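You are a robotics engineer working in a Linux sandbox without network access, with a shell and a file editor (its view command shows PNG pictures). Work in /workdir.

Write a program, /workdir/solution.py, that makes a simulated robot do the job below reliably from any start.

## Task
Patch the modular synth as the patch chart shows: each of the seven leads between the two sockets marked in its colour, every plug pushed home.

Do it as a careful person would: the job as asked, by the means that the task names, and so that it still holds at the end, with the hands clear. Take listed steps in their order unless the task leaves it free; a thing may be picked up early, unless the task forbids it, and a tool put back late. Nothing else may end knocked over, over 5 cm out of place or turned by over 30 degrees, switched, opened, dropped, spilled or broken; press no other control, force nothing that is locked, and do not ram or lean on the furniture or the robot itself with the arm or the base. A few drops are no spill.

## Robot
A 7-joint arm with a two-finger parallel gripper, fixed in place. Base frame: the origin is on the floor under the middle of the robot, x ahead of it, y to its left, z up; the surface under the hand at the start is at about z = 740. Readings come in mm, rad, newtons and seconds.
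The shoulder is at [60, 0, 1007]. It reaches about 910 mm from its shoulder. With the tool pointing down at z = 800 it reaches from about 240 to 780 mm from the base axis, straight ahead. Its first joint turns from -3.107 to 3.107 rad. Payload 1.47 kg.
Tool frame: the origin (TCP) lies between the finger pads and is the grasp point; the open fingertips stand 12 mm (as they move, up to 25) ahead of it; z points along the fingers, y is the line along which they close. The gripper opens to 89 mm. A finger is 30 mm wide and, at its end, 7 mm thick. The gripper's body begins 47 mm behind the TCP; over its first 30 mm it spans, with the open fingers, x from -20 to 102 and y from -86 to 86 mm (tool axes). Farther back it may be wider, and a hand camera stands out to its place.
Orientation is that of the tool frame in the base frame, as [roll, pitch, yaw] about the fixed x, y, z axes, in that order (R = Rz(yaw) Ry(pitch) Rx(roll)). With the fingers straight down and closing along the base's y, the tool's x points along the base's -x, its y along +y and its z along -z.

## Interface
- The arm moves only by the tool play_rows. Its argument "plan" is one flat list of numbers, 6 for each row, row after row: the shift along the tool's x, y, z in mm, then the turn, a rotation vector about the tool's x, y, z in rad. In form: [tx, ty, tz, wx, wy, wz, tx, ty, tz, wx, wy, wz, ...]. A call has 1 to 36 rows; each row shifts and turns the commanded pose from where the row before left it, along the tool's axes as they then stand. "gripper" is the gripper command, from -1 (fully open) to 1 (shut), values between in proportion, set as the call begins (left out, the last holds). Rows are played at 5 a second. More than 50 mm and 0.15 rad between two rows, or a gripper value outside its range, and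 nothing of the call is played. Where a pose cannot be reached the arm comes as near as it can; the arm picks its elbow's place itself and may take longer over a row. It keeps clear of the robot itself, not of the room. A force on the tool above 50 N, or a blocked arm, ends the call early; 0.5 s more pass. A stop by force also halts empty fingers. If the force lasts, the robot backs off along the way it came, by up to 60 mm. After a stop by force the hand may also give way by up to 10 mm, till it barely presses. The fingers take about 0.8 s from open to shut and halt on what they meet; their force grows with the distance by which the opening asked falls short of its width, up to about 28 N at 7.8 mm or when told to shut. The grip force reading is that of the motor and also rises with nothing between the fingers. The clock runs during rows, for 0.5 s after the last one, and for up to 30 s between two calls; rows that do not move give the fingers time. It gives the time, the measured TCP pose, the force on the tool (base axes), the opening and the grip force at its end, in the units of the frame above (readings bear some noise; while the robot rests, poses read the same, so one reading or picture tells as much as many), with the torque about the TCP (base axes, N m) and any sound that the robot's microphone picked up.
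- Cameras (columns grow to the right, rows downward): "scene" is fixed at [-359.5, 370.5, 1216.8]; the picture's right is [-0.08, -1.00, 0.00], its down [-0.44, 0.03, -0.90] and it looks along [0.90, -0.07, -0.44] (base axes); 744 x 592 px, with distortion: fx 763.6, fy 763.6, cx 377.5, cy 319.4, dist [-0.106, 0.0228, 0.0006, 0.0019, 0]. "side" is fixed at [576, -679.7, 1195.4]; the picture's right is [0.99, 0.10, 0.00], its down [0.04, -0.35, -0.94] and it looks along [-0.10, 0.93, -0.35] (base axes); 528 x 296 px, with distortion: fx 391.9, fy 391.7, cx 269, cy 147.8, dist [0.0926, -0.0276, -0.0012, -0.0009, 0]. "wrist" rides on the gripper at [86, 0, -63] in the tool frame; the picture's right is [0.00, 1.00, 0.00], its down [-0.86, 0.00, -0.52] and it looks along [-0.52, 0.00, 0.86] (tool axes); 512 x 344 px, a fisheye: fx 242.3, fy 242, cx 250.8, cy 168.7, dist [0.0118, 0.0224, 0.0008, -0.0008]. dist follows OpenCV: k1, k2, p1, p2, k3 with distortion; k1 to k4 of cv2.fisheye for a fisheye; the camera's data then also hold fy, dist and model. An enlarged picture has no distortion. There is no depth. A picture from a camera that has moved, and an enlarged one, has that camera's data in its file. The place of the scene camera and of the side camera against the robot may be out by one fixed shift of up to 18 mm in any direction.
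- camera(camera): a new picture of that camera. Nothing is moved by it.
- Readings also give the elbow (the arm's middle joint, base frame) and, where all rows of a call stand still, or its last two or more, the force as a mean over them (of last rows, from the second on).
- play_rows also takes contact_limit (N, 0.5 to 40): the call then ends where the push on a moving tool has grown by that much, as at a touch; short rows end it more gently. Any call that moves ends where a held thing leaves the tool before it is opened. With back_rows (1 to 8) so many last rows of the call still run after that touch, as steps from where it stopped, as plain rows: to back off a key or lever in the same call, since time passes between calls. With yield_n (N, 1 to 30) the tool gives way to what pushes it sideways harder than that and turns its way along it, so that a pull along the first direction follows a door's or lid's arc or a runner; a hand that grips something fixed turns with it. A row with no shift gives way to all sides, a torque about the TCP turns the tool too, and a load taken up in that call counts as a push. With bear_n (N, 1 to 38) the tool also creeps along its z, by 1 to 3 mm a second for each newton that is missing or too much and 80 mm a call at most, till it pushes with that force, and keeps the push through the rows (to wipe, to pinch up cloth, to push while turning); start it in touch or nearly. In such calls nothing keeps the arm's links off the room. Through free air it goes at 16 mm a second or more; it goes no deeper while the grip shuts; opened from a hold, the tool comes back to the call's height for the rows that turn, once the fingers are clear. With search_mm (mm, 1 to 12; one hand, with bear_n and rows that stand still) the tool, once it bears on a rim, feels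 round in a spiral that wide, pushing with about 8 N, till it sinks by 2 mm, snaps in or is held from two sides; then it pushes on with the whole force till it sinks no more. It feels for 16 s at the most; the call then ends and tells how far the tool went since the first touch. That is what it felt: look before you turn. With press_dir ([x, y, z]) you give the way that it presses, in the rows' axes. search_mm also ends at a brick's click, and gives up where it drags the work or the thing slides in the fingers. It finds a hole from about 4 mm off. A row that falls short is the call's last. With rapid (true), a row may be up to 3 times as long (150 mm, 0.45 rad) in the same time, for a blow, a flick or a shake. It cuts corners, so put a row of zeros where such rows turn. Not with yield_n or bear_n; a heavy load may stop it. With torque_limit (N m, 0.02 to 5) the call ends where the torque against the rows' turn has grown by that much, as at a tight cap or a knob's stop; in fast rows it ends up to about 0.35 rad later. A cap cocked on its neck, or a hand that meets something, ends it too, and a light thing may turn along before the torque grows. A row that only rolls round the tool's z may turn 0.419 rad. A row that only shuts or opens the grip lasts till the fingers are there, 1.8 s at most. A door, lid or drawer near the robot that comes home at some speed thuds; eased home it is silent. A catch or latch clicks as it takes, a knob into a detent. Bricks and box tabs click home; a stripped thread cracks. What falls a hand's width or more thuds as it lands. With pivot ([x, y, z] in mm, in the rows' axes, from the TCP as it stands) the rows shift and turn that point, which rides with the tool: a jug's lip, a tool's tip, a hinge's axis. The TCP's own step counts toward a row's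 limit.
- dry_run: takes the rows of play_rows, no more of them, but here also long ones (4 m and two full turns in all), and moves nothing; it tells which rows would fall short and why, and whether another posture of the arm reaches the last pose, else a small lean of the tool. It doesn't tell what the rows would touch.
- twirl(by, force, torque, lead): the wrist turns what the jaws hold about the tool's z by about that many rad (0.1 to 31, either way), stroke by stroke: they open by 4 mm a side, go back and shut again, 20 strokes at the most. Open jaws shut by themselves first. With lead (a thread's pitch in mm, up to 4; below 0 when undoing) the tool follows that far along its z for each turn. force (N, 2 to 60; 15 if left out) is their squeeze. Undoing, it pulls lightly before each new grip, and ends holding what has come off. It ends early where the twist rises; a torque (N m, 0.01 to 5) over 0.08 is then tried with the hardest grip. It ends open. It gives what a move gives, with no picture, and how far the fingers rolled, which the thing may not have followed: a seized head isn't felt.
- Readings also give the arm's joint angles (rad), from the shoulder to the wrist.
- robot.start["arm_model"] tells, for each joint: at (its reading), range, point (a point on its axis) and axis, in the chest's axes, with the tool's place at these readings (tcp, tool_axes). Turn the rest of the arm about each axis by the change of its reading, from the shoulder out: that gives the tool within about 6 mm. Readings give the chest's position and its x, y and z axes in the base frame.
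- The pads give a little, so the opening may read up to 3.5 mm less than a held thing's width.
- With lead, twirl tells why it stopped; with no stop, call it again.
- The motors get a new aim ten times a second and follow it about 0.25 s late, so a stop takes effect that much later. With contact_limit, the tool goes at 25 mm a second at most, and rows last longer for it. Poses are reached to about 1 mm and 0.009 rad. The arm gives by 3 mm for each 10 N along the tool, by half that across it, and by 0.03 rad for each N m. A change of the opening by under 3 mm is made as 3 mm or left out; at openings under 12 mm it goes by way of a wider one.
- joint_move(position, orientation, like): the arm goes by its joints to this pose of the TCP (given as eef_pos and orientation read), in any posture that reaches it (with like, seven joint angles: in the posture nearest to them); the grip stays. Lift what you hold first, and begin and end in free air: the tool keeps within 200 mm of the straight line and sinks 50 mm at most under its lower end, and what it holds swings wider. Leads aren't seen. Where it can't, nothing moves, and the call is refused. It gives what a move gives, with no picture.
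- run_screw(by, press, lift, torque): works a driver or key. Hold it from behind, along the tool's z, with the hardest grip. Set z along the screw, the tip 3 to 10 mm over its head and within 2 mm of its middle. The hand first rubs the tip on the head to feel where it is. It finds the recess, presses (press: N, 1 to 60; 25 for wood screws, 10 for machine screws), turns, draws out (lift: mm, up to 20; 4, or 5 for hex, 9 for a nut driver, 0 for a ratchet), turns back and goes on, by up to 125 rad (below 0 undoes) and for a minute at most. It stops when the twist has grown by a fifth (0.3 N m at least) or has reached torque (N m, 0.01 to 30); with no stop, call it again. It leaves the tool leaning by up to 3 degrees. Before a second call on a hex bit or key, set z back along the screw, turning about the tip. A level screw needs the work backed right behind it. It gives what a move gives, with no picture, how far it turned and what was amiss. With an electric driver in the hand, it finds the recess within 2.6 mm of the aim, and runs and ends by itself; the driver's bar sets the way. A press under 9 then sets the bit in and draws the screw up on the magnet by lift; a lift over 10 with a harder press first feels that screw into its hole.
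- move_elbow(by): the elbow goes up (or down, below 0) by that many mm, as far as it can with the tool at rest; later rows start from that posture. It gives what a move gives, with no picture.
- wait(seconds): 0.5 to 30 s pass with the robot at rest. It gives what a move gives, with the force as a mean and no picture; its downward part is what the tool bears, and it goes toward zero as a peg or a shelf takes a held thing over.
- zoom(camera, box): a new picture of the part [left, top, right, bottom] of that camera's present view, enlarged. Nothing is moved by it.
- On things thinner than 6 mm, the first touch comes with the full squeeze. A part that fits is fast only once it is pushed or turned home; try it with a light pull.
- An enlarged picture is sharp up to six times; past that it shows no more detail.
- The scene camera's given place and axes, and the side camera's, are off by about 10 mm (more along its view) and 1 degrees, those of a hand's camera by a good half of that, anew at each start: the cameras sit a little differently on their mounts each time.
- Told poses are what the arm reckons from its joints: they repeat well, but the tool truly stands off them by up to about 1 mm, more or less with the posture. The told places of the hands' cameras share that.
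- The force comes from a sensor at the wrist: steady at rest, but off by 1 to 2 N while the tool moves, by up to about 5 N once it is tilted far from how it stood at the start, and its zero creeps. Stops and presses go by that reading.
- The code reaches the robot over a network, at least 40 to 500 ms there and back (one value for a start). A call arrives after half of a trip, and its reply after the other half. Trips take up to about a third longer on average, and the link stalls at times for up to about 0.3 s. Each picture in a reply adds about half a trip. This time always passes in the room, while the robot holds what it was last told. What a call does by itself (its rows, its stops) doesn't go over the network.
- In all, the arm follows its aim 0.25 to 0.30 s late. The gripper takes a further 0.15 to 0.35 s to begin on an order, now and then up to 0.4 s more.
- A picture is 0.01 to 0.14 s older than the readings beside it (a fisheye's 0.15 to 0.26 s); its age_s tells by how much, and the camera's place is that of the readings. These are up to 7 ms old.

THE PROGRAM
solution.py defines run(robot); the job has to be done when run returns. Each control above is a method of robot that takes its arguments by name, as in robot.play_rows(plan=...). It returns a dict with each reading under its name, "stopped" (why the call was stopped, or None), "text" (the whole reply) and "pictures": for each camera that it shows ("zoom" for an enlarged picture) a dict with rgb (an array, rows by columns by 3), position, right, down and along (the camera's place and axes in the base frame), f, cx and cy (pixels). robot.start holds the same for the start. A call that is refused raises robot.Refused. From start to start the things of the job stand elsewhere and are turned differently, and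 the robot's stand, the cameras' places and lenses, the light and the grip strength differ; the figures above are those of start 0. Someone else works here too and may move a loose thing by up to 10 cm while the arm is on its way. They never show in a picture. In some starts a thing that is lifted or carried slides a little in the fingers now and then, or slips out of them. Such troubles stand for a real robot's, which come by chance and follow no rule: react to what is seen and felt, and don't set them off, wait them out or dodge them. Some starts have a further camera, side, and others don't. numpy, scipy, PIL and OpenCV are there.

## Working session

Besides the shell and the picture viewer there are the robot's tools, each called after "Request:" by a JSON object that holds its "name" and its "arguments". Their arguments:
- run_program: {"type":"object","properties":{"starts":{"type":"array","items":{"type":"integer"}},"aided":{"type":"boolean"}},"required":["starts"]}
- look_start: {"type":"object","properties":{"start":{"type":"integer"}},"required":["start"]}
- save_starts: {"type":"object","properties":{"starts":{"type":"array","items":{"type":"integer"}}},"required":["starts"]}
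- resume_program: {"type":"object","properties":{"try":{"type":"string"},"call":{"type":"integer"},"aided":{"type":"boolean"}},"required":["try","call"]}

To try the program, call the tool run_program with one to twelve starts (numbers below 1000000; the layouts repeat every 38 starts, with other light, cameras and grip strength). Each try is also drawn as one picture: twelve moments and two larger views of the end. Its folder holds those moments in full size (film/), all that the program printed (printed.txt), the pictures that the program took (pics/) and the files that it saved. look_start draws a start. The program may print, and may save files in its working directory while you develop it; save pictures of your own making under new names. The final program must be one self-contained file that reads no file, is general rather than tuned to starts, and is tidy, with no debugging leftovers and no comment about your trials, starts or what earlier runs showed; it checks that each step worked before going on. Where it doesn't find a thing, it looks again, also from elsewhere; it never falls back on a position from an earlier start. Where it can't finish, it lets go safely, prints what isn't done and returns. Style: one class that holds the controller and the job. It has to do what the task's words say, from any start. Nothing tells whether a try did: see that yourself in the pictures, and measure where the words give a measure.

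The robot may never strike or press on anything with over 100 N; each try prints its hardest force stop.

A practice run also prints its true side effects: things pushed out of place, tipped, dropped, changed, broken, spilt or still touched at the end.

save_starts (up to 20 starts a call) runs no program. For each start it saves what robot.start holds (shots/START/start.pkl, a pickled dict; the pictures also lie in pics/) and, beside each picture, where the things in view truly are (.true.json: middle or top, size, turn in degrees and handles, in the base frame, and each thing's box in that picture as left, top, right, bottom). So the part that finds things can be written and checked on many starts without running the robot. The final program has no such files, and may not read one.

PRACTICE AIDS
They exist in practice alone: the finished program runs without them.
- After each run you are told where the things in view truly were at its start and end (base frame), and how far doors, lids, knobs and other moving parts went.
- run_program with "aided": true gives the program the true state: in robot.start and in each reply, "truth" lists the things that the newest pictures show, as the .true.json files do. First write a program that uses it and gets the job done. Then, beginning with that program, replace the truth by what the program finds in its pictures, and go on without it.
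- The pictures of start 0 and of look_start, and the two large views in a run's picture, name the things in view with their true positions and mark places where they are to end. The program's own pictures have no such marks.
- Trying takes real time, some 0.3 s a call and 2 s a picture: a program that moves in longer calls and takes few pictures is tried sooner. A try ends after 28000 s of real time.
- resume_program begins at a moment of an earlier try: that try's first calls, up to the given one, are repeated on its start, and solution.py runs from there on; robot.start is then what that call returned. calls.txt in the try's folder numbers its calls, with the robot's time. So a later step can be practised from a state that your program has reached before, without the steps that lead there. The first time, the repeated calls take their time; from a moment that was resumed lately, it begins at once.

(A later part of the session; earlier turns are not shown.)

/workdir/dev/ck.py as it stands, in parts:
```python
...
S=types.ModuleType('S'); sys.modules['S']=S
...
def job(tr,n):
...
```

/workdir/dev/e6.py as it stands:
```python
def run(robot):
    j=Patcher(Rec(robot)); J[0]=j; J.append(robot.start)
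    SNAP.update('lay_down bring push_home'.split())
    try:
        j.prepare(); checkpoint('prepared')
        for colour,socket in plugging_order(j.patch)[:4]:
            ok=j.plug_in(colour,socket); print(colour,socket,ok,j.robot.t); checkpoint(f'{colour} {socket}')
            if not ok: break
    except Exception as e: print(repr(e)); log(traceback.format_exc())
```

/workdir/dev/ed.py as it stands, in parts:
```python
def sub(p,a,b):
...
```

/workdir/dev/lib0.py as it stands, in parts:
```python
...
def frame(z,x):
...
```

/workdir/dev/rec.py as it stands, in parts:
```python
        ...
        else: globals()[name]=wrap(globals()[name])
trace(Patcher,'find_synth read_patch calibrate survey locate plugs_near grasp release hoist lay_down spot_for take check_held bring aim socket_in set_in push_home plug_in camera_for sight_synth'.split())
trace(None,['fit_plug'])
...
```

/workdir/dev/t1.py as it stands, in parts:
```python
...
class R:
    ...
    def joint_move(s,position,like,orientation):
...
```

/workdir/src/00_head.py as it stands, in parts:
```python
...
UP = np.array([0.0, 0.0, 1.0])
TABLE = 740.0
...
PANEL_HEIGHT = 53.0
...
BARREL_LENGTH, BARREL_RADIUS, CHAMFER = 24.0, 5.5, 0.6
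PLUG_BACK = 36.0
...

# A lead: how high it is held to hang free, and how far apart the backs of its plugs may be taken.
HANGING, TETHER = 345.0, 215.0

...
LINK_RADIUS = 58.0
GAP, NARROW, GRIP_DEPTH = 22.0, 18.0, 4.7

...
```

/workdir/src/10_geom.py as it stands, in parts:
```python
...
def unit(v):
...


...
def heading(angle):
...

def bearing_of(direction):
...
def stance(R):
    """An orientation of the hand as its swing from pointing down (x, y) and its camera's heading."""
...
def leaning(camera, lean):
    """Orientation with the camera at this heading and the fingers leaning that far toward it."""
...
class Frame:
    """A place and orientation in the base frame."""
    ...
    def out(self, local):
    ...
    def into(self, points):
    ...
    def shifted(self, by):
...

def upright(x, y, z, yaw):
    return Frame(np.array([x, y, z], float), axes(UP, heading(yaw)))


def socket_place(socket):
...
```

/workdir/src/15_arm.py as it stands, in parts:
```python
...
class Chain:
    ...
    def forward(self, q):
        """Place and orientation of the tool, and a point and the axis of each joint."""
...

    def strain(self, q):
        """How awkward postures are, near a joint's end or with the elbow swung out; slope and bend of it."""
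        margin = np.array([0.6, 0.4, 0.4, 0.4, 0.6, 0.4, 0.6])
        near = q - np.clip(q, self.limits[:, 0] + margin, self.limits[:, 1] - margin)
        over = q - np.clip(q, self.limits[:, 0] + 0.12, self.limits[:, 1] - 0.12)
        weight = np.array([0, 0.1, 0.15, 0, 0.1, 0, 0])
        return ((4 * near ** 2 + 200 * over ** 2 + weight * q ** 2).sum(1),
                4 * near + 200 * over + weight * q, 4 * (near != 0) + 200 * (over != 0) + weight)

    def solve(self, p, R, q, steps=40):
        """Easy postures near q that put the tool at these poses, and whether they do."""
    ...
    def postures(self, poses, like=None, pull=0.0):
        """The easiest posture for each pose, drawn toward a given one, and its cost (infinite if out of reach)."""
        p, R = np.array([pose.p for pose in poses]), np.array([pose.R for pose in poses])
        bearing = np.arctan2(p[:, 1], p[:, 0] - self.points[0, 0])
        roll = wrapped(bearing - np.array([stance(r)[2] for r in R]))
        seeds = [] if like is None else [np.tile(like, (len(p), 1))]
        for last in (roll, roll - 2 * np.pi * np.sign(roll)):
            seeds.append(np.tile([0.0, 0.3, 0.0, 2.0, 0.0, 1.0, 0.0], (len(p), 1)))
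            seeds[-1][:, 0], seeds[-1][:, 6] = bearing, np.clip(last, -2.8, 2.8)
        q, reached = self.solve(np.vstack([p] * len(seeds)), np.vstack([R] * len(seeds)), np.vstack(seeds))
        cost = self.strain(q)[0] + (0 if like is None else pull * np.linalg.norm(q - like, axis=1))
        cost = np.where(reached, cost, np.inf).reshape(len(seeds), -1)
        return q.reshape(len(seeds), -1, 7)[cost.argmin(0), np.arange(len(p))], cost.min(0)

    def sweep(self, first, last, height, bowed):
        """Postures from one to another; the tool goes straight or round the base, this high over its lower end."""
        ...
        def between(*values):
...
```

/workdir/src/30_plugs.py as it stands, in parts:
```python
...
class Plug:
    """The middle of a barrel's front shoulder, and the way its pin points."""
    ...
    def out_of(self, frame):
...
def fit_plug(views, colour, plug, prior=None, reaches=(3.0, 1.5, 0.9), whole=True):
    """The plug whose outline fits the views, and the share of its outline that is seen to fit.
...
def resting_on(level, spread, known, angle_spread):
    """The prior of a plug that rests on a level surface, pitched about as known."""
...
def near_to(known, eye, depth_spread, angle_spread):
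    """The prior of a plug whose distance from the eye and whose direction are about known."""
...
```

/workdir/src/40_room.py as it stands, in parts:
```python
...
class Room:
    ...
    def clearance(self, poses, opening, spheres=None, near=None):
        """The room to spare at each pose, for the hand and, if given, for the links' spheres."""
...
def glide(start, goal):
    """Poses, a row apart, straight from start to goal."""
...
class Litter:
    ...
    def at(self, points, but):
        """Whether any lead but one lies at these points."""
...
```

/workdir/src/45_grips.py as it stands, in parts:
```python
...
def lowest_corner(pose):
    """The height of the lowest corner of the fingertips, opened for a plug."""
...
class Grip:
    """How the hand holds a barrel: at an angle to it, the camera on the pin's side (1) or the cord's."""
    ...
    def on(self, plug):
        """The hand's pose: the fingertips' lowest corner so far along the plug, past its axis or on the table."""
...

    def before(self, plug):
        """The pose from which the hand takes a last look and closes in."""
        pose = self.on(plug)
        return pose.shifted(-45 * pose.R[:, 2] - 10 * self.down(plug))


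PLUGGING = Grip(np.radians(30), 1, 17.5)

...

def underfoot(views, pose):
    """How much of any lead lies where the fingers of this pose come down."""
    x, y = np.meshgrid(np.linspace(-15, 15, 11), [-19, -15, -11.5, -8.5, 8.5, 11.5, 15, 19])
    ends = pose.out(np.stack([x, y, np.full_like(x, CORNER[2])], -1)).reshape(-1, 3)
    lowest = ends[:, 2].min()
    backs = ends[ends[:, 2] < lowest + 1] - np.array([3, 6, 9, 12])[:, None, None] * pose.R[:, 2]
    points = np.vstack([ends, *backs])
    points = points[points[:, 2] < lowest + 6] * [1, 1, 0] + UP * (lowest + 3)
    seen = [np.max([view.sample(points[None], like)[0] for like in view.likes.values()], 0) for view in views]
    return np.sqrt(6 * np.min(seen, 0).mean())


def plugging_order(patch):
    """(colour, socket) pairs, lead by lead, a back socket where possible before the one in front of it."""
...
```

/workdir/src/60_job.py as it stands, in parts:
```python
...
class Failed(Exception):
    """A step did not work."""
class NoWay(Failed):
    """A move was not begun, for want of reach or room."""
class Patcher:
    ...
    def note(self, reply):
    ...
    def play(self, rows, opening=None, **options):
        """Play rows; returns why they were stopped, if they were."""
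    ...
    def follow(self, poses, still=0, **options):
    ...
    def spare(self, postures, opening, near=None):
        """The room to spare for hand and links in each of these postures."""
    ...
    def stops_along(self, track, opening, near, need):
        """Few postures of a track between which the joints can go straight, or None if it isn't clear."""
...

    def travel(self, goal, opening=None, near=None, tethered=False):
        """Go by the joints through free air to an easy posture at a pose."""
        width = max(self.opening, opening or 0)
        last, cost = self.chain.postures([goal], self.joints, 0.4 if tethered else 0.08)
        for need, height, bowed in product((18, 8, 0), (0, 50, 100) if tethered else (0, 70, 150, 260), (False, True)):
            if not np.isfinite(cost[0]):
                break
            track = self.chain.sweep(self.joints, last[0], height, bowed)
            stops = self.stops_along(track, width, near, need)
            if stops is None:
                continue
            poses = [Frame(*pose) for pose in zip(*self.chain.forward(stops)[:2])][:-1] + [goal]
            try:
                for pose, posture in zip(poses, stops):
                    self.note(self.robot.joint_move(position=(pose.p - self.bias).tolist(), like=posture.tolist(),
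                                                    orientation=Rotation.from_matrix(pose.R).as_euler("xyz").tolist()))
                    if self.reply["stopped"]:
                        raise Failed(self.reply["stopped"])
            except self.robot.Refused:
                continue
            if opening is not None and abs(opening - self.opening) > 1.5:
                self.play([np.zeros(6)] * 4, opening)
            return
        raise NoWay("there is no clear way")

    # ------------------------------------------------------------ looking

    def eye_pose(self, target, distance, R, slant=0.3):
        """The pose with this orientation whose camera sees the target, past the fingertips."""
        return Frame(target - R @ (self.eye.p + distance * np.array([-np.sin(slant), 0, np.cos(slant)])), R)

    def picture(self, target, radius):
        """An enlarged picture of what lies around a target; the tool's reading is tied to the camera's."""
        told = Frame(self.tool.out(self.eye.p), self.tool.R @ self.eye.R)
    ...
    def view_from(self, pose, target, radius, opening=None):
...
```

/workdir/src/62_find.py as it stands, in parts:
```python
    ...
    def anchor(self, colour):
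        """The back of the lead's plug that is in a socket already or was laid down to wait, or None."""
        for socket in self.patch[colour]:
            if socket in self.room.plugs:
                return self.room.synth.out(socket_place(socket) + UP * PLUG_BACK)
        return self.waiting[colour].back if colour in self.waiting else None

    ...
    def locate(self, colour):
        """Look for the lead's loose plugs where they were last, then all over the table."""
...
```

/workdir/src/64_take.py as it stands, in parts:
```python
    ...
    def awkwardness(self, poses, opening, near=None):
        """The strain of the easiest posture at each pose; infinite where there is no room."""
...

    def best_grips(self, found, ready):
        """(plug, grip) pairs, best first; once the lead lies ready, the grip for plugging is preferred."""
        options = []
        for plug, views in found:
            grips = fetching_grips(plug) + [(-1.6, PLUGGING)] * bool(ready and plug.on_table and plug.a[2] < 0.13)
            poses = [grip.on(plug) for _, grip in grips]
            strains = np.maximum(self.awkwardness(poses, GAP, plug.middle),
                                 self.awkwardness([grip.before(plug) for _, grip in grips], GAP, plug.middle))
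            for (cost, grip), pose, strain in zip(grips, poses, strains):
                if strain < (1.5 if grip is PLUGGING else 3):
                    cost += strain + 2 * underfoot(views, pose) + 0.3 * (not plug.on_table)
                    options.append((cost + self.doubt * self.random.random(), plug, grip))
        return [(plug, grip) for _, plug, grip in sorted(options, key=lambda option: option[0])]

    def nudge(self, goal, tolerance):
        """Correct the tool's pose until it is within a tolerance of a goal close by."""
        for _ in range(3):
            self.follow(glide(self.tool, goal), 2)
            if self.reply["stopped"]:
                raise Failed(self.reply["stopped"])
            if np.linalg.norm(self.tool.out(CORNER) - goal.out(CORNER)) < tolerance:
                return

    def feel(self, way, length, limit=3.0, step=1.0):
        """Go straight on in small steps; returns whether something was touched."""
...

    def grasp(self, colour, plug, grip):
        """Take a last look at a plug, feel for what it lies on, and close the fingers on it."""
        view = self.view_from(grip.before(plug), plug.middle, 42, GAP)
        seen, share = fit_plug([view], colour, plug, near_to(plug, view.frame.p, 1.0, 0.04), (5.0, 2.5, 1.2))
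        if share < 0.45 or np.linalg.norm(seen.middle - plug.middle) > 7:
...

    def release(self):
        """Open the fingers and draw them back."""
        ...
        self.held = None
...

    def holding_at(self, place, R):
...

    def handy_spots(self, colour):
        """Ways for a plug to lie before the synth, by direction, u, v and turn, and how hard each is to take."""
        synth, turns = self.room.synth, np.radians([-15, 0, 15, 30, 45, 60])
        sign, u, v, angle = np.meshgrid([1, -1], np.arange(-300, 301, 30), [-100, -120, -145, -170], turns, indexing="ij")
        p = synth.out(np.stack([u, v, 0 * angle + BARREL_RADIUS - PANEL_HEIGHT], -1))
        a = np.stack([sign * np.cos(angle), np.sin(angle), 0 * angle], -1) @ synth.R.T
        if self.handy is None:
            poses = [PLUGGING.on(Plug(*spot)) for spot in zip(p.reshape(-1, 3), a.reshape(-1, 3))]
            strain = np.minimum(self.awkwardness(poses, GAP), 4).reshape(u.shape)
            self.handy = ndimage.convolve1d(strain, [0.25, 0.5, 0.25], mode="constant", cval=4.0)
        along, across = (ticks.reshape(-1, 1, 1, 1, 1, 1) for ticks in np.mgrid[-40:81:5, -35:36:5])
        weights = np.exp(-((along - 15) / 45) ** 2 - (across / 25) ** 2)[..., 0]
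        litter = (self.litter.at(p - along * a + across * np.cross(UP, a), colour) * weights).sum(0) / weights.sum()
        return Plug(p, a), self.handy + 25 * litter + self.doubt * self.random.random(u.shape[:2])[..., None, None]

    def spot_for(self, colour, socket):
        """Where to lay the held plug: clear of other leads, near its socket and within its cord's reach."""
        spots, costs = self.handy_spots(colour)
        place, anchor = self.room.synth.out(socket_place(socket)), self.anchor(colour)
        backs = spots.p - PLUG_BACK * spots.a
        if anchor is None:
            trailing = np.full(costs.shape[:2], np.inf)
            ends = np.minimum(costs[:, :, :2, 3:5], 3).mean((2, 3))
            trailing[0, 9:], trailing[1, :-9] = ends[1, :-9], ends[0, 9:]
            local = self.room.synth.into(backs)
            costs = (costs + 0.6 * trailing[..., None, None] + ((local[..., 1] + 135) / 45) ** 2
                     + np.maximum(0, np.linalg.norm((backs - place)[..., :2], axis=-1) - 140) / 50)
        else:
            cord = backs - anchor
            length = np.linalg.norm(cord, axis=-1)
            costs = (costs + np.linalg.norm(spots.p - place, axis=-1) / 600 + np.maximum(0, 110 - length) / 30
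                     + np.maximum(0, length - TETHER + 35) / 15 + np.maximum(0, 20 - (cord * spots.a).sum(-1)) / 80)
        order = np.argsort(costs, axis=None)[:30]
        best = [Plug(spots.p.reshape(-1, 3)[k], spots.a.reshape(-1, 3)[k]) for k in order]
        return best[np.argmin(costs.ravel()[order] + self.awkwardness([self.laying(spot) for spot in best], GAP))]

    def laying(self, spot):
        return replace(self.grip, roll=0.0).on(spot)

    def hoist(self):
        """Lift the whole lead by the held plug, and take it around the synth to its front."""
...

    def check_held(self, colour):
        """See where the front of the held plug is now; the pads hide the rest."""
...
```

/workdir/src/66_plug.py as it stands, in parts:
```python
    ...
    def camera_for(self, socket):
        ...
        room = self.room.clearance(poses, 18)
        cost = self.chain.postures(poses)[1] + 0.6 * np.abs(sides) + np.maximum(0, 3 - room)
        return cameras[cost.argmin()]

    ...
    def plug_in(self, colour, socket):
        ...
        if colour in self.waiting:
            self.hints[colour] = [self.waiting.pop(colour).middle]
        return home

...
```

```bash
cd /workdir/dev; python3 - <<'E'
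from ed import *
sub('src/00_head.py','GAP, NARROW, GRIP_DEPTH = 22.0, 18.0, 4.7','GAP, NARROW, CAGE, GRIP_DEPTH = 22.0, 18.0, 15.0, 4.7')
between('src/45_grips.py','PLUGGING = Grip','def underfoot','''def centred(angle):
    """How far along a plug the fingertips' lowest corner is when the pads are centred on its barrel."""
    slope = np.tan(angle)
    return BARREL_LENGTH / 2 + np.clip(GRIP_DEPTH * (slope - 1 / slope) / 2, -15, 15)


PLUGGING = Grip(np.radians(30), 1, 17.5)


def fetching_grips(plug):
    """Grips by which a plug can be moved about, each with what speaks against it."""
    rolls = np.radians([0, -8, 8] if plug.on_table else [0, -15, 15, -35, 35, -60, 60, -90, 90])
    return [(0.8 * np.cos(angle) ** 2 + abs(roll) * (5 if plug.on_table else 0.4) + 0.04 * shift + 1.5 * (side < 0),
             Grip(angle, side, centred(angle) + shift, roll))
            for angle, roll, shift, side in product(np.radians([45, 60, 75, 89, 105, 120, 135]), rolls, (0, 7), (1, -1))]


def swivel(grip, plug):
    """Poses that lead around a lying plug from a grip to the one for plugging."""
    count = int((grip.angle - PLUGGING.angle) / 0.1) + 2
    angles = np.linspace(grip.angle, PLUGGING.angle, count)
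    shifts = np.linspace(grip.along - centred(grip.angle), PLUGGING.along - centred(PLUGGING.angle), count)
    return [Grip(angle, 1, centred(angle) + shift).on(plug) for angle, shift in zip(angles, shifts)]


''')
between('src/60_job.py','    def travel(','    # ------------------------------------------------------------ looking','''    def hop(self, pose, posture):
        """Go by the joints to a pose, or by rows where the robot finds no way and a straight one is clear."""
        try:
            self.note(self.robot.joint_move(position=(pose.p - self.bias).tolist(), like=posture.tolist(),
                                            orientation=Rotation.from_matrix(pose.R).as_euler("xyz").tolist()))
        except self.robot.Refused:
            poses = glide(self.tool, pose)
            if np.abs(posture - self.joints).max() > 1.6 or self.room.clearance(poses, self.opening, near=pose.p).min() < 0:
                raise NoWay("the robot finds no way") from None
            self.follow(poses)
        if self.reply["stopped"]:
            raise Failed(self.reply["stopped"])

    def travel(self, goal, opening=None, near=None, tethered=False, like=None):
        """Go through free air to a pose, in an easy posture or in one like a given one."""
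        width = max(self.opening, opening or 0)
        like, pull = (self.joints, 0.4 if tethered else 0.08) if like is None else (like, 1.0)
        last, cost = self.chain.postures([goal], like, pull)
        for need, height, bowed in product((18, 8, 0), (0, 50, 100) if tethered else (0, 70, 150, 260), (False, True)):
            if not np.isfinite(cost[0]):
                break
            stops = self.stops_along(self.chain.sweep(self.joints, last[0], height, bowed), width, near, need)
            if stops is None:
                continue
            with suppress(NoWay):
                for pose, posture in zip([*self.chain.poses(stops[:-1]), goal], stops):
                    self.hop(pose, posture)
                if opening is not None and abs(opening - self.opening) > 1.5:
                    self.play([np.zeros(6)] * 4, opening)
                return
        raise NoWay("there is no clear way")

''')
sub('src/15_arm.py','''    def strain(self, q):''','''    def poses(self, q):
        return [Frame(*pose) for pose in zip(*self.forward(q)[:2])] if len(q) else []

    def strain(self, q):''')
between('src/64_take.py','    def best_grips','    def nudge','''    def best_grip(self, found):
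        """The best plug among those found, with the best grip on it."""
        options = []
        for plug, views in found:
            grips = fetching_grips(plug)
            poses = [grip.on(plug) for _, grip in grips]
            strains = np.maximum(self.awkwardness(poses, GAP, plug.middle),
                                 self.awkwardness([grip.before(plug) for _, grip in grips], GAP, plug.middle))
            for (cost, grip), pose, strain in zip(grips, poses, strains):
                if strain < 3:
                    cost += strain + 2 * underfoot(views, pose) + 0.3 * (not plug.on_table)
                    options.append((cost + self.doubt * self.random.random(), plug, grip))
        if not options:
            raise Failed("the plug cannot be reached")
        return min(options, key=lambda option: option[0])[1:]

''')
between('src/64_take.py','    def grasp(','    def release','''    def close_on(self, colour, plug, grip):
        """Close the fingers on a plug, given in the tool frame."""
        self.play([np.zeros(6)] * 2, opening=0)
        self.held, self.grip = Plug(plug.p * [1, 0, 1], unit(plug.a * [1, 0, 1])), grip
        if not 8.5 < self.opening < 12:
            raise Failed(f"the fingers did not close on the {colour} plug's barrel")

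    def grasp(self, colour, plug, grip):
        """Take a last look at a plug, feel for what it lies on, and close the fingers on it."""
        view = self.view_from(grip.before(plug), plug.middle, 42, GAP)
        seen, share = fit_plug([view], colour, plug, near_to(plug, view.frame.p, 1.0, 0.04), (5.0, 2.5, 1.2))
        if share < 0.45 or np.linalg.norm(seen.middle - plug.middle) > 7:
            raise Failed(f"the {colour} plug is not where it was")
        plug = seen if seen.on_table == plug.on_table else Plug(seen.p * [1, 1, 0] + plug.p * UP, plug.a)
        pose, down = grip.on(plug), -UP if plug.on_table else grip.down(plug)
        self.nudge(pose.shifted(-16 * down), 1.5)
        self.shift(pose.p - 6 * down - self.tool.p)
        touched = self.feel(down, 9 if plug.on_table else 6, step=1.2)
        if (pose.p - self.tool.p) @ down > 3.2:
            raise Failed(f"the fingers met something beside the {colour} plug")
        if touched:
            self.shift(-0.7 * down)
        self.close_on(colour, plug.into(pose), grip)

''')
between('src/64_take.py','    def handy_spots','    def check_held','''    def handy_spots(self, colour):
        """Ways for a plug to lie before the synth, and how hard it is to swivel the hand around it there."""
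        synth = self.room.synth
        sign, u, v, angle = (ticks.ravel() for ticks in np.meshgrid(
            [1, -1], np.arange(-270, 271, 30), [-95, -115, -140, -165], np.radians([-10, 10, 30, 50])))
        p = synth.out(np.column_stack([u, v, 0 * angle + BARREL_RADIUS - PANEL_HEIGHT]))
        a = np.column_stack([sign * np.cos(angle), np.sin(angle), 0 * angle]) @ synth.R.T
        if self.handy is None:
            self.handy = np.max([self.awkwardness([grip.on(Plug(*spot)) for spot in zip(p, a)], GAP + 12)
                                 for grip in (PLUGGING, Grip(np.radians(80), 1, 25))], 0)
        along, across = (ticks.reshape(-1, 1, 1) for ticks in np.mgrid[-25:61:4, -24:25:4])
        weights = np.exp(-((along - 12) / 32) ** 2 - (across / 22) ** 2)[..., 0]
        litter = (self.litter.at(p - along * a + across * np.cross(UP, a), colour) * weights).sum(0) / weights.sum()
        return Plug(p, a), self.handy + 25 * litter + self.doubt * self.random.random(len(p))

    def spot_for(self, colour, socket):
        """Where to lay the held plug, clear of other leads and near its socket, and in what posture."""
        synth, anchor = self.room.synth, self.anchor(colour)
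        spots, costs = self.handy_spots(colour)
        local = spots.into(synth)
        backs = local.p - PLUG_BACK * local.a
        if anchor is None:
            ends = np.sort([socket_place(end)[0] for end in self.patch[colour]])
            way, u = np.sign(local.a[:, 0]), socket_place(socket)[0]
            costs += (np.abs(backs[:, 0] - u) / 120 + np.abs(backs[:, 1] + 120) / 120
                      + np.maximum(0, np.abs(backs[:, 0] - way * TRAIL) - 260) / 25
                      + 0.5 * (way * (u - ends.mean()) < 0))
        else:
            length = np.linalg.norm(backs - synth.into(anchor), axis=-1)
            costs += (np.linalg.norm(local.p - socket_place(socket), axis=-1) / 400 + np.maximum(0, 130 - length) / 40
                      + np.maximum(0, length - TETHER + 25) / 15
                      + np.maximum(0, -(unit(backs - synth.into(anchor)) * local.a).sum(-1)) * 1.5)
        order = np.argsort(costs)[:40]
        best = [Plug(spots.p[k], spots.a[k]) for k in order]
        poses = [self.laying(spot) for spot in best]
        first, strain = self.chain.postures(poses, self.joints, 0.05 if anchor is None else 0.3)
        costs = costs[order] + strain + 9 * (self.spare(first, GAP) < 1)
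        if self.grip.side > 0:
            postures = first
            for poses in zip(*[swivel(self.grip, spot)[::-3][::-1] for spot in best]):
                postures, reached = self.chain.solve(*stacked(poses), postures, 6)
                costs = costs + 9 * (~reached | (self.spare(postures, GAP) < 1))
            costs = costs + self.chain.strain(postures)[0]
        return best[costs.argmin()], first[costs.argmin()]

    def laying(self, spot):
        return replace(self.grip, roll=0.0).on(spot)

    def hoist(self):
        """Lift the whole lead by the held plug, and take it around the synth to its front."""
        synth, R = self.room.synth, leaning(stance(self.tool.R)[2], 0)
        above = self.tool.out(self.held.middle) * [1, 1, 0]
        above = above * np.clip(np.linalg.norm(above), 270, 680) / np.linalg.norm(above) + UP * (TABLE + HANGING)
        self.travel(self.holding_at(above, R), near=self.tool.p)
        u, v, w = synth.into(above)
        if v > -90 and abs(u) > 150:
            self.travel(self.holding_at(synth.out([np.sign(u) * max(abs(u), 250), -130, w]), R))

    def lay_down(self, colour, socket):
        """Set the held plug down on a handy spot; a free lead is laid out behind it along the synth's front."""
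        synth, free = self.room.synth, self.anchor(colour) is None
        self.follow(glide(self.tool, self.grip.before(self.held.out_of(self.tool))))
        spot, posture = self.spot_for(colour, socket)
        pose = self.laying(spot)
        if free:
            self.hoist()
            u, way = synth.into(spot.back)[0], np.sign(spot.a @ synth.R[:, 0])
            R = self.laying(Plug(spot.p, way * synth.R[:, 0])).R
            for back, v, height in ((TRAIL, -140, HANGING), (TRAIL - 20, -140, HANGING - 120), (TRAIL - 150, -145, 110)):
                with suppress(NoWay):
                    self.travel(self.holding_at(synth.out([u - way * back, v, height - PANEL_HEIGHT]), R),
                                tethered=height < HANGING, like=posture)
            self.waiting[colour] = synth.out([u - way * TRAIL, -120, BARREL_RADIUS - PANEL_HEIGHT])
        else:
            self.shift(UP * max(0, TABLE + 125 - self.tool.p[2]))
            self.travel(pose.shifted(UP * 90), tethered=True, like=posture)
        self.travel(pose.shifted(UP * 25), tethered=True, like=posture)
        self.hints[colour] = [spot.middle]
        self.follow(glide(self.tool, pose.shifted(UP * 6)))
        self.feel(-UP, 9, step=1.5)
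        return spot

    def regrip(self, colour, spot):
        """Swivel the hand, its fingers barely open so that the cord cannot turn the plug, and close it again."""
        self.shift(UP * 1.5)
        off = self.tool.p - self.laying(spot).p
        self.held = None
        self.play([np.zeros(6)] * 3, opening=CAGE)
        self.follow([pose.shifted(off) for pose in swivel(self.grip, spot)], 2)
        plug = Plug(spot.p + off - 1.5 * UP, spot.a)
        for _ in range(3):
            level = plug.bottom
            plug, share = fit_plug([self.picture(plug.middle, 34)], colour, plug,
                                   resting_on(level, 0.4, plug, 0.08), (6.0, 3.5, 1.5, 0.7))
            if share < 0.45:
                raise Failed(f"the {colour} plug left the fingers")
            error = (plug.middle - PLUGGING.held(self.tool).middle) @ spot.a
            if abs(error) < 2:
                break
            self.shift(error * spot.a, still=2)
        if self.feel(-UP, 4.5, step=0.9):
            self.shift(UP * 0.7, still=2)
        level = lowest_corner(self.tool) + GRIP_DEPTH - BARREL_RADIUS
        plug, share = fit_plug([self.picture(plug.middle, 30)], colour, plug,
                               resting_on(level, 0.4, plug, 0.06), (3.5, 1.5, 0.7, 0.5))
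        self.close_on(colour, plug.into(self.tool), PLUGGING)
        self.check_held(colour)

    def take(self, colour, socket):
        """Get a plug of this lead into the grip for plugging."""
        for _ in range(3):
            self.grasp(colour, *self.best_grip(self.locate(colour)))
            spot = self.lay_down(colour, socket)
            if self.grip.side > 0:
                return self.regrip(colour, spot)
            self.release()
        raise Failed(f"the {colour} plug cannot be taken from its pin's side")

''')
sub('src/45_grips.py','''    def before(self, plug):''','''    def held(self, tool):
        """The plug that a hand at this pose holds in this grip."""
        plug = Plug(np.zeros(3), heading(0))
        return plug.into(self.on(plug)).out_of(tool)

    def before(self, plug):''')
sub('src/10_geom.py','''def upright(''','''def stacked(frames):
    return np.array([frame.p for frame in frames]), np.array([frame.R for frame in frames])


def upright(''')
sub('src/15_arm.py','p, R = np.array([pose.p for pose in poses]), np.array([pose.R for pose in poses])','p, R = stacked(poses)')
sub('src/00_head.py','''# A lead: how high it is held to hang free, and how far apart the backs of its plugs may be taken.
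HANGING, TETHER = 345.0, 215.0''','''# A lead: how high it is held to hang free, how far its other plug trails, and how far apart the
# backs of its plugs may be taken once one is in its socket.
HANGING, TRAIL, TETHER = 345.0, 270.0, 215.0''')
sub('src/62_find.py','return self.waiting[colour].back if colour in self.waiting else None','return self.waiting.get(colour)')
sub('src/66_plug.py','self.hints[colour] = [self.waiting.pop(colour).middle]','self.hints[colour] = [self.waiting.pop(colour)]')
sub('src/66_plug.py','cost = self.chain.postures(poses)[1] + 0.6 * np.abs(sides) + np.maximum(0, 3 - room)','cost = self.chain.postures(poses, self.joints, 0.3)[1] + 0.6 * np.abs(sides) + np.maximum(0, 3 - room)')
sub('dev/rec.py',"lay_down spot_for take","lay_down regrip close_on spot_for take")
sub('dev/e6.py',"'lay_down bring push_home'","'lay_down regrip bring push_home'")
E
cd ..; python3 dev/mk.py rec e6; cat > dev/t3.py <<'E'
from ck import *
import time
for run,n in (('023_start0',34),('023_start1',32),('023_start5',31),('023_start8',31)):
    j=job(run,n); j.random=np.random.default_rng(0); j.doubt=0; j.handy=None
    j.grip=S.Grip(np.radians(89),1,27)
    t=time.time()
    print(run,j.room.synth.p, np.degrees(S.bearing_of(j.room.synth.R[:,1])-S.bearing_of(j.room.synth.p)))
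    j.room.plugs=()
    for colour,socket in S.plugging_order(j.patch):
        spot,q=j.spot_for(colour,socket); l=spot.into(j.room.synth)
        j.joints=q
        print('  ',colour,socket,np.round(l.p[:2]),np.round(l.a[:2],2),np.round(q,1))
        j.room.plugs+=(socket,)
    print(time.time()-t, np.isfinite(j.handy).mean(), (j.handy<1).mean())
E
python3 dev/t3.py
```

```text
1654 lines
023_start0 [501.44 227.03 793.29] 24.565452456482323
   purple (1, 0) [-180. -140.] [-0.98 -0.17] [ 0.8 -0.   0.   2.8  0.   0.4 -1.8]
   purple (1, 5) [-180. -140.] [-0.98 -0.17] [ 0.8 -0.  -0.   2.8  0.   0.4 -1.8]
   red (1, 1) [-150. -115.] [-0.98  0.17] [ 0.7  0.   0.   2.7  0.   0.4 -1.6]
   red (1, 2) [-150. -140.] [-0.98 -0.17] [ 0.7 -0.  -0.   2.8  0.   0.4 -1.9]
   yellow (1, 4) [ -60. -115.] [-0.98  0.17] [ 0.5  0.1  0.   2.6  0.   0.4 -1.8]
   yellow (0, 1) [ -90. -115.] [-0.98  0.17] [ 0.5  0.1  0.   2.6  0.   0.4 -1.7]
   green (1, 7) [180. -95.] [0.64 0.77] [ 0.1  0.4 -0.   2.1  0.   0.6 -0.1]
   green (0, 4) [ -30. -115.] [-0.98  0.17] [ 0.4  0.1  0.   2.6  0.   0.4 -1.9]
   blue (0, 2) [-120. -115.] [-0.98  0.17] [ 0.6  0.1  0.   2.7  0.   0.4 -1.7]
   blue (0, 5) [-120. -140.] [-0.98 -0.17] [ 0.6  0.   0.   2.7  0.   0.4 -2. ]
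   orange (0, 6) [ -60. -115.] [-0.98  0.17] [ 0.5  0.1  0.   2.6  0.   0.4 -1.8]
   orange (0, 7) [ -30. -115.] [-0.98  0.17] [ 0.4  0.1  0.   2.6  0.   0.4 -1.9]
   white (0, 8) [180. -95.] [0.64 0.77] [ 0.1  0.4 -0.   2.1  0.   0.6 -0.1]
   white (0, 9) [ 240. -115.] [0.87 0.5 ] [-0.   0.5 -0.   2.   0.   0.6  0.2]
3.065964698791504 0.5115131578947368 0.42598684210526316
023_start1 [578.79 327.16 790.5 ] 15.549368812569389
   purple (1, 0) [-90. -95.] [-0.87  0.5 ] [ 0.7  0.4  0.   2.1  0.   0.6 -1.2]
   purple (1, 5) [ -30. -115.] [0.98 0.17] [ 0.6  0.4 -0.   2.2 -0.   0.6  1.2]
   red (1, 1) [-90. -95.] [-0.87  0.5 ] [ 0.7  0.4  0.   2.1  0.   0.6 -1.2]
   red (1, 2) [ -90. -140.] [-0.98 -0.17] [ 0.6  0.3  0.   2.3  0.   0.6 -1.9]
   yellow (1, 4) [ 60. -95.] [0.64 0.77] [ 0.4  0.5 -0.   2.  -0.   0.6  0.3]
   yellow (0, 1) [   0. -140.] [ 0.98 -0.17] [ 0.5  0.4 -0.   2.2 -0.   0.6  1.5]
   green (1, 7) [120. -95.] [0.64 0.77] [ 0.3  0.5 -0.   1.9 -0.   0.7  0.2]
   green (0, 4) [-30. -95.] [-0.87  0.5 ] [ 0.5  0.4  0.   2.1  0.   0.6 -1.3]
   blue (0, 2) [-90. -95.] [-0.87  0.5 ] [ 0.7  0.4  0.   2.1  0.   0.6 -1.2]
   blue (0, 5) [ 60. -95.] [0.64 0.77] [ 0.4  0.5 -0.   2.  -0.   0.6  0.3]
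   orange (0, 6) [ 90. -95.] [0.64 0.77] [ 0.4  0.5 -0.   2.   0.   0.6  0.3]
   orange (0, 7) [180. -95.] [0.64 0.77] [ 0.2  0.6 -0.   1.8  0.   0.7  0.1]
   white (0, 8) [150. -95.] [0.64 0.77] [ 0.3  0.6 -0.   1.9 -0.   0.7  0.2]
   white (0, 9) [210. -95.] [0.87 0.5 ] [ 0.2  0.7 -0.   1.7 -0.   0.8  0.5]
3.0531818866729736 0.6118421052631579 0.6069078947368421
023_start5 [ 470.56 -151.49  793.22] 18.557616544840357
   purple (1, 0) [ -60. -115.] [-0.98  0.17] [-0.3 -0.1  0.   2.8  0.   0.4 -1.8]
   purple (1, 5) [ -60. -115.] [-0.98  0.17] [-0.3 -0.1 -0.   2.8  0.   0.4 -1.8]
   red (1, 1) [ -60. -115.] [-0.98  0.17] [-0.3 -0.1 -0.   2.8  0.   0.4 -1.8]
   red (1, 2) [ -60. -115.] [-0.98  0.17] [-0.3 -0.1 -0.   2.8  0.   0.4 -1.8]
   yellow (1, 4) [ -60. -115.] [-0.98  0.17] [-0.3 -0.1 -0.   2.8  0.   0.4 -1.8]
   yellow (0, 1) [ -60. -115.] [-0.98  0.17] [-0.3 -0.1 -0.   2.8  0.   0.4 -1.8]
   green (1, 7) [210. -95.] [0.64 0.77] [-0.9  0.3 -0.   2.3  0.   0.5 -0.2]
   green (0, 4) [ -30. -115.] [-0.98  0.17] [-0.4 -0.   0.   2.8  0.   0.4 -1.9]
   blue (0, 2) [ -60. -115.] [-0.98  0.17] [-0.3 -0.1 -0.   2.8  0.   0.4 -1.8]
   blue (0, 5) [ -60. -115.] [-0.98  0.17] [-0.3 -0.1 -0.   2.8  0.   0.4 -1.8]
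   orange (0, 6) [ -60. -115.] [-0.98  0.17] [-0.3 -0.1 -0.   2.8  0.   0.4 -1.8]
   orange (0, 7) [ -30. -115.] [-0.98  0.17] [-0.4 -0.  -0.   2.8  0.   0.4 -1.9]
   white (0, 8) [210. -95.] [0.64 0.77] [-0.9  0.3 -0.   2.3  0.   0.5 -0.2]
   white (0, 9) [240. -95.] [0.87 0.5 ] [-0.9  0.4 -0.   2.2  0.   0.6  0.1]
3.0512726306915283 0.30756578947368424 0.2631578947368421
023_start8 [ 471.93 -181.91  793.43] 21.408315201860542
   purple (1, 0) [ -60. -115.] [-0.98  0.17] [-0.4 -0.   0.   2.8  0.   0.4 -1.9]
   purple (1, 5) [ -30. -115.] [0.98 0.17] [-0.4 -0.   0.   2.8 -0.   0.4  1. ]
   red (1, 1) [ -60. -115.] [-0.98  0.17] [-0.4 -0.  -0.   2.8  0.   0.4 -1.9]
   red (1, 2) [ -60. -115.] [-0.98  0.17] [-0.4 -0.  -0.   2.8  0.   0.4 -1.9]
   yellow (1, 4) [ -60. -115.] [-0.98  0.17] [-0.4 -0.  -0.   2.8  0.   0.4 -1.9]
   yellow (0, 1) [ -30. -140.] [-0.98 -0.17] [-0.5 -0.  -0.   2.8  0.   0.4 -2.3]
   green (1, 7) [120. -95.] [0.64 0.77] [-0.8  0.2 -0.   2.4  0.   0.5 -0.1]
   green (0, 4) [ -30. -115.] [-0.98  0.17] [-0.5  0.   0.   2.7  0.   0.4 -2. ]
   blue (0, 2) [ -60. -115.] [-0.98  0.17] [-0.4 -0.  -0.   2.8  0.   0.4 -1.9]
   blue (0, 5) [ -30. -140.] [-0.98 -0.17] [-0.5 -0.  -0.   2.8  0.   0.4 -2.3]
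   orange (0, 6) [ -60. -115.] [-0.98  0.17] [-0.4 -0.  -0.   2.8  0.   0.4 -1.9]
   orange (0, 7) [   0. -115.] [-0.98  0.17] [-0.6  0.1  0.   2.7  0.   0.4 -2. ]
   white (0, 8) [150. -95.] [0.64 0.77] [-0.8  0.3 -0.   2.3  0.   0.5 -0.1]
   white (0, 9) [270. -95.] [0.87 0.5 ] [-0.9  0.5 -0.   2.   0.   0.6  0.1]
3.0274481773376465 0.3536184210526316 0.31085526315789475
```

Request:
{"name": "run_program", "arguments": {"starts": [0,1,5,8]}}

```text
start 0: the program ran to its end; ended at 106 s after 62 calls; force stops 0; side effects: none; picture: runs/025_start0/film.png
truly, at the start (base frame, mm): red patch lead middle [283.0, 505.0, 742.0]; red patch plug middle [331.0, 419.0, 745.0], turned -135.0 degrees; red patch plug middle [364.0, 448.0, 745.0], turned -135.0 degrees; yellow patch lead middle [489.0, -21.0, 742.0]; yellow patch plug middle [442.0, 67.0, 745.0], turned -162.0 degrees; yellow patch plug middle [485.0, 79.0, 745.0], turned -162.0 degrees; purple patch lead middle [802.0, -9.0, 742.0]; purple patch plug middle [735.0, 65.0, 745.0], turned -148.0 degrees; purple patch plug middle [773.0, 86.0, 745.0], turned -147.0 degrees; blue patch lead middle [153.0, 332.0, 742.0]; blue patch plug middle [233.0, 273.0, 745.0], turned -111.0 degrees; blue patch plug middle [250.0, 314.0, 745.0], turned -111.0 degrees; green patch lead middle [442.0, 588.0, 742.0]; green patch plug middle [495.0, 503.0, 745.0], turned -132.0 degrees; green patch plug middle [526.0, 534.0, 745.0], turned -132.0 degrees; orange patch lead middle [719.0, -47.0, 742.0]
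truly, at the end (base frame, mm): red patch lead middle [283.0, 505.0, 742.0]; red patch plug middle [331.0, 419.0, 745.0], turned -135.0 degrees; red patch plug middle [364.0, 448.0, 745.0], turned -135.0 degrees; yellow patch lead middle [473.0, 10.0, 743.0]; yellow patch plug middle [437.0, 104.0, 746.0], turned 8.0 degrees; yellow patch plug middle [480.0, 108.0, 746.0], turned 9.0 degrees; purple patch lead middle [405.0, 113.0, 747.0]; purple patch plug middle [295.0, 227.0, 746.0], turned -48.0 degrees; purple patch plug middle [556.0, 66.0, 746.0], turned -120.0 degrees; blue patch lead middle [153.0, 332.0, 742.0]; blue patch plug middle [233.0, 273.0, 745.0], turned -111.0 degrees; blue patch plug middle [250.0, 314.0, 745.0], turned -111.0 degrees; green patch lead middle [442.0, 588.0, 742.0]; green patch plug middle [495.0, 503.0, 745.0], turned -132.0 degrees; green patch plug middle [526.0, 534.0, 745.0], turned -132.0 degrees; orange patch lead middle [719.0, -47.0, 742.0]
Failed('the purple plug left the fingers')

start 1: the program ran to its end; ended at 45 s after 22 calls; force stops 0; side effects: none; picture: runs/025_start1/film.png
truly, at the start (base frame, mm): red patch lead middle [328.0, 577.0, 744.0]; red patch plug middle [381.0, 492.0, 745.0], turned -138.0 degrees; red patch plug middle [408.0, 523.0, 745.0], turned -50.0 degrees; yellow patch lead middle [671.0, -27.0, 742.0]; yellow patch plug middle [603.0, 46.0, 745.0], turned -148.0 degrees; yellow patch plug middle [641.0, 68.0, 745.0], turned -147.0 degrees; purple patch lead middle [867.0, 93.0, 742.0]; purple patch plug middle [790.0, 156.0, 745.0], turned -140.0 degrees; purple patch plug middle [825.0, 183.0, 745.0], turned -139.0 degrees; blue patch lead middle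 [307.0, 375.0, 742.0]; blue patch plug middle [372.0, 300.0, 745.0], turned -124.0 degrees; blue patch plug middle [398.0, 335.0, 745.0], turned -124.0 degrees; green patch lead middle [374.0, 606.0, 744.0]; green patch plug middle [451.0, 551.0, 745.0], turned -109.0 degrees; green patch plug middle [476.0, 585.0, 745.0], turned -131.0 degrees; orange patch lead middle [794.0, 31.0, 742.0]
truly, at the end (base frame, mm): red patch lead middle [328.0, 577.0, 744.0]; red patch plug middle [381.0, 492.0, 745.0], turned -138.0 degrees; red patch plug middle [408.0, 523.0, 745.0], turned -50.0 degrees; yellow patch lead middle [671.0, -27.0, 742.0]; yellow patch plug middle [603.0, 46.0, 745.0], turned -148.0 degrees; yellow patch plug middle [641.0, 68.0, 745.0], turned -147.0 degrees; purple patch lead middle [867.0, 93.0, 742.0]; purple patch plug middle [790.0, 156.0, 745.0], turned -140.0 degrees; purple patch plug middle [825.0, 183.0, 745.0], turned -139.0 degrees; blue patch lead middle [307.0, 375.0, 742.0]; blue patch plug middle [372.0, 300.0, 745.0], turned -124.0 degrees; blue patch plug middle [398.0, 335.0, 745.0], turned -124.0 degrees; green patch lead middle [374.0, 606.0, 744.0]; green patch plug middle [451.0, 551.0, 745.0], turned -109.0 degrees; green patch plug middle [476.0, 585.0, 745.0], turned -131.0 degrees; orange patch lead middle [794.0, 31.0, 742.0]
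Failed('the sockets could not be measured')

start 5: the program ran to its end; ended at 73 s after 46 calls; force stops 0; side effects: mod purple lead b is still touched; picture: runs/025_start5/film.png
truly, at the start (base frame, mm): red patch lead middle [517.0, 242.0, 742.0]; red patch plug middle [484.0, 148.0, 745.0], turned 177.0 degrees; red patch plug middle [528.0, 143.0, 745.0], turned 176.0 degrees; yellow patch lead middle [297.0, -313.0, 742.0]; yellow patch plug middle [313.0, -214.0, 745.0], turned 160.0 degrees; yellow patch plug middle [354.0, -231.0, 745.0], turned 161.0 degrees; purple patch lead middle [523.0, -513.0, 744.0]; purple patch plug middle [538.0, -415.0, 745.0], turned -111.0 degrees; purple patch plug middle [572.0, -429.0, 745.0], turned 163.0 degrees; blue patch lead middle [367.0, 52.0, 742.0]; blue patch plug middle [351.0, -33.0, 745.0], turned 167.0 degrees; blue patch plug middle [393.0, -46.0, 745.0], turned 160.0 degrees; green patch lead middle [592.0, 229.0, 742.0]; green patch plug middle [598.0, 130.0, 745.0], turned -161.0 degrees; green patch plug middle [640.0, 142.0, 745.0], turned -161.0 degrees; orange patch lead middle [478.0, -487.0, 743.0]
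truly, at the end (base frame, mm): red patch lead middle [517.0, 242.0, 742.0]; red patch plug middle [484.0, 148.0, 745.0], turned 177.0 degrees; red patch plug middle [528.0, 143.0, 745.0], turned 176.0 degrees; yellow patch lead middle [297.0, -313.0, 742.0]; yellow patch plug middle [313.0, -214.0, 745.0], turned 160.0 degrees; yellow patch plug middle [354.0, -231.0, 745.0], turned 161.0 degrees; purple patch lead middle [524.0, -512.0, 762.0]; purple patch plug middle [537.0, -413.0, 746.0], turned -27.0 degrees; purple patch plug middle [571.0, -429.0, 800.0], turned -26.0 degrees; blue patch lead middle [367.0, 52.0, 742.0]; blue patch plug middle [351.0, -33.0, 745.0], turned 167.0 degrees; blue patch plug middle [393.0, -46.0, 745.0], turned 160.0 degrees; green patch lead middle [592.0, 229.0, 742.0]; green patch plug middle [598.0, 130.0, 745.0], turned -161.0 degrees; green patch plug middle [640.0, 142.0, 745.0], turned -161.0 degrees; orange patch lead middle [479.0, -487.0, 743.0]
NoWay('there is no clear way')

start 8: the program ran to its end; ended at 62 s after 46 calls; force stops 0; side effects: mod purple lead b is still touched; picture: runs/025_start8/film.png
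truly, at the start (base frame, mm): red patch lead middle [515.0, 183.0, 742.0]; red patch plug middle [482.0, 90.0, 745.0], turned 175.0 degrees; red patch plug middle [525.0, 85.0, 745.0], turned 175.0 degrees; yellow patch lead middle [317.0, -362.0, 742.0]; yellow patch plug middle [270.0, -274.0, 745.0], turned -162.0 degrees; yellow patch plug middle [313.0, -262.0, 745.0], turned -161.0 degrees; purple patch lead middle [511.0, -578.0, 743.0]; purple patch plug middle [521.0, -479.0, 745.0], turned -109.0 degrees; purple patch plug middle [563.0, -492.0, 745.0], turned -180.0 degrees; blue patch lead middle [374.0, 20.0, 742.0]; blue patch plug middle [319.0, -62.0, 745.0], turned 161.0 degrees; blue patch plug middle [360.0, -78.0, 745.0], turned 160.0 degrees; green patch lead middle [592.0, 182.0, 742.0]; green patch plug middle [593.0, 83.0, 745.0], turned -163.0 degrees; green patch plug middle [636.0, 93.0, 745.0], turned -163.0 degrees; orange patch lead middle [530.0, -508.0, 743.0]
truly, at the end (base frame, mm): red patch lead middle [515.0, 183.0, 742.0]; red patch plug middle [482.0, 90.0, 745.0], turned 175.0 degrees; red patch plug middle [525.0, 85.0, 745.0], turned 175.0 degrees; yellow patch lead middle [317.0, -362.0, 742.0]; yellow patch plug middle [270.0, -274.0, 745.0], turned -162.0 degrees; yellow patch plug middle [313.0, -262.0, 745.0], turned -161.0 degrees; purple patch lead middle [513.0, -572.0, 760.0]; purple patch plug middle [522.0, -474.0, 747.0], turned -50.0 degrees; purple patch plug middle [564.0, -492.0, 802.0], turned -131.0 degrees; blue patch lead middle [374.0, 20.0, 742.0]; blue patch plug middle [319.0, -62.0, 745.0], turned 161.0 degrees; blue patch plug middle [360.0, -78.0, 745.0], turned 160.0 degrees; green patch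 lead middle [592.0, 182.0, 742.0]; green patch plug middle [593.0, 83.0, 745.0], turned -163.0 degrees; green patch plug middle [636.0, 93.0, 745.0], turned -163.0 degrees; orange patch lead middle [532.0, -507.0, 761.0]
NoWay('there is no clear way')
```

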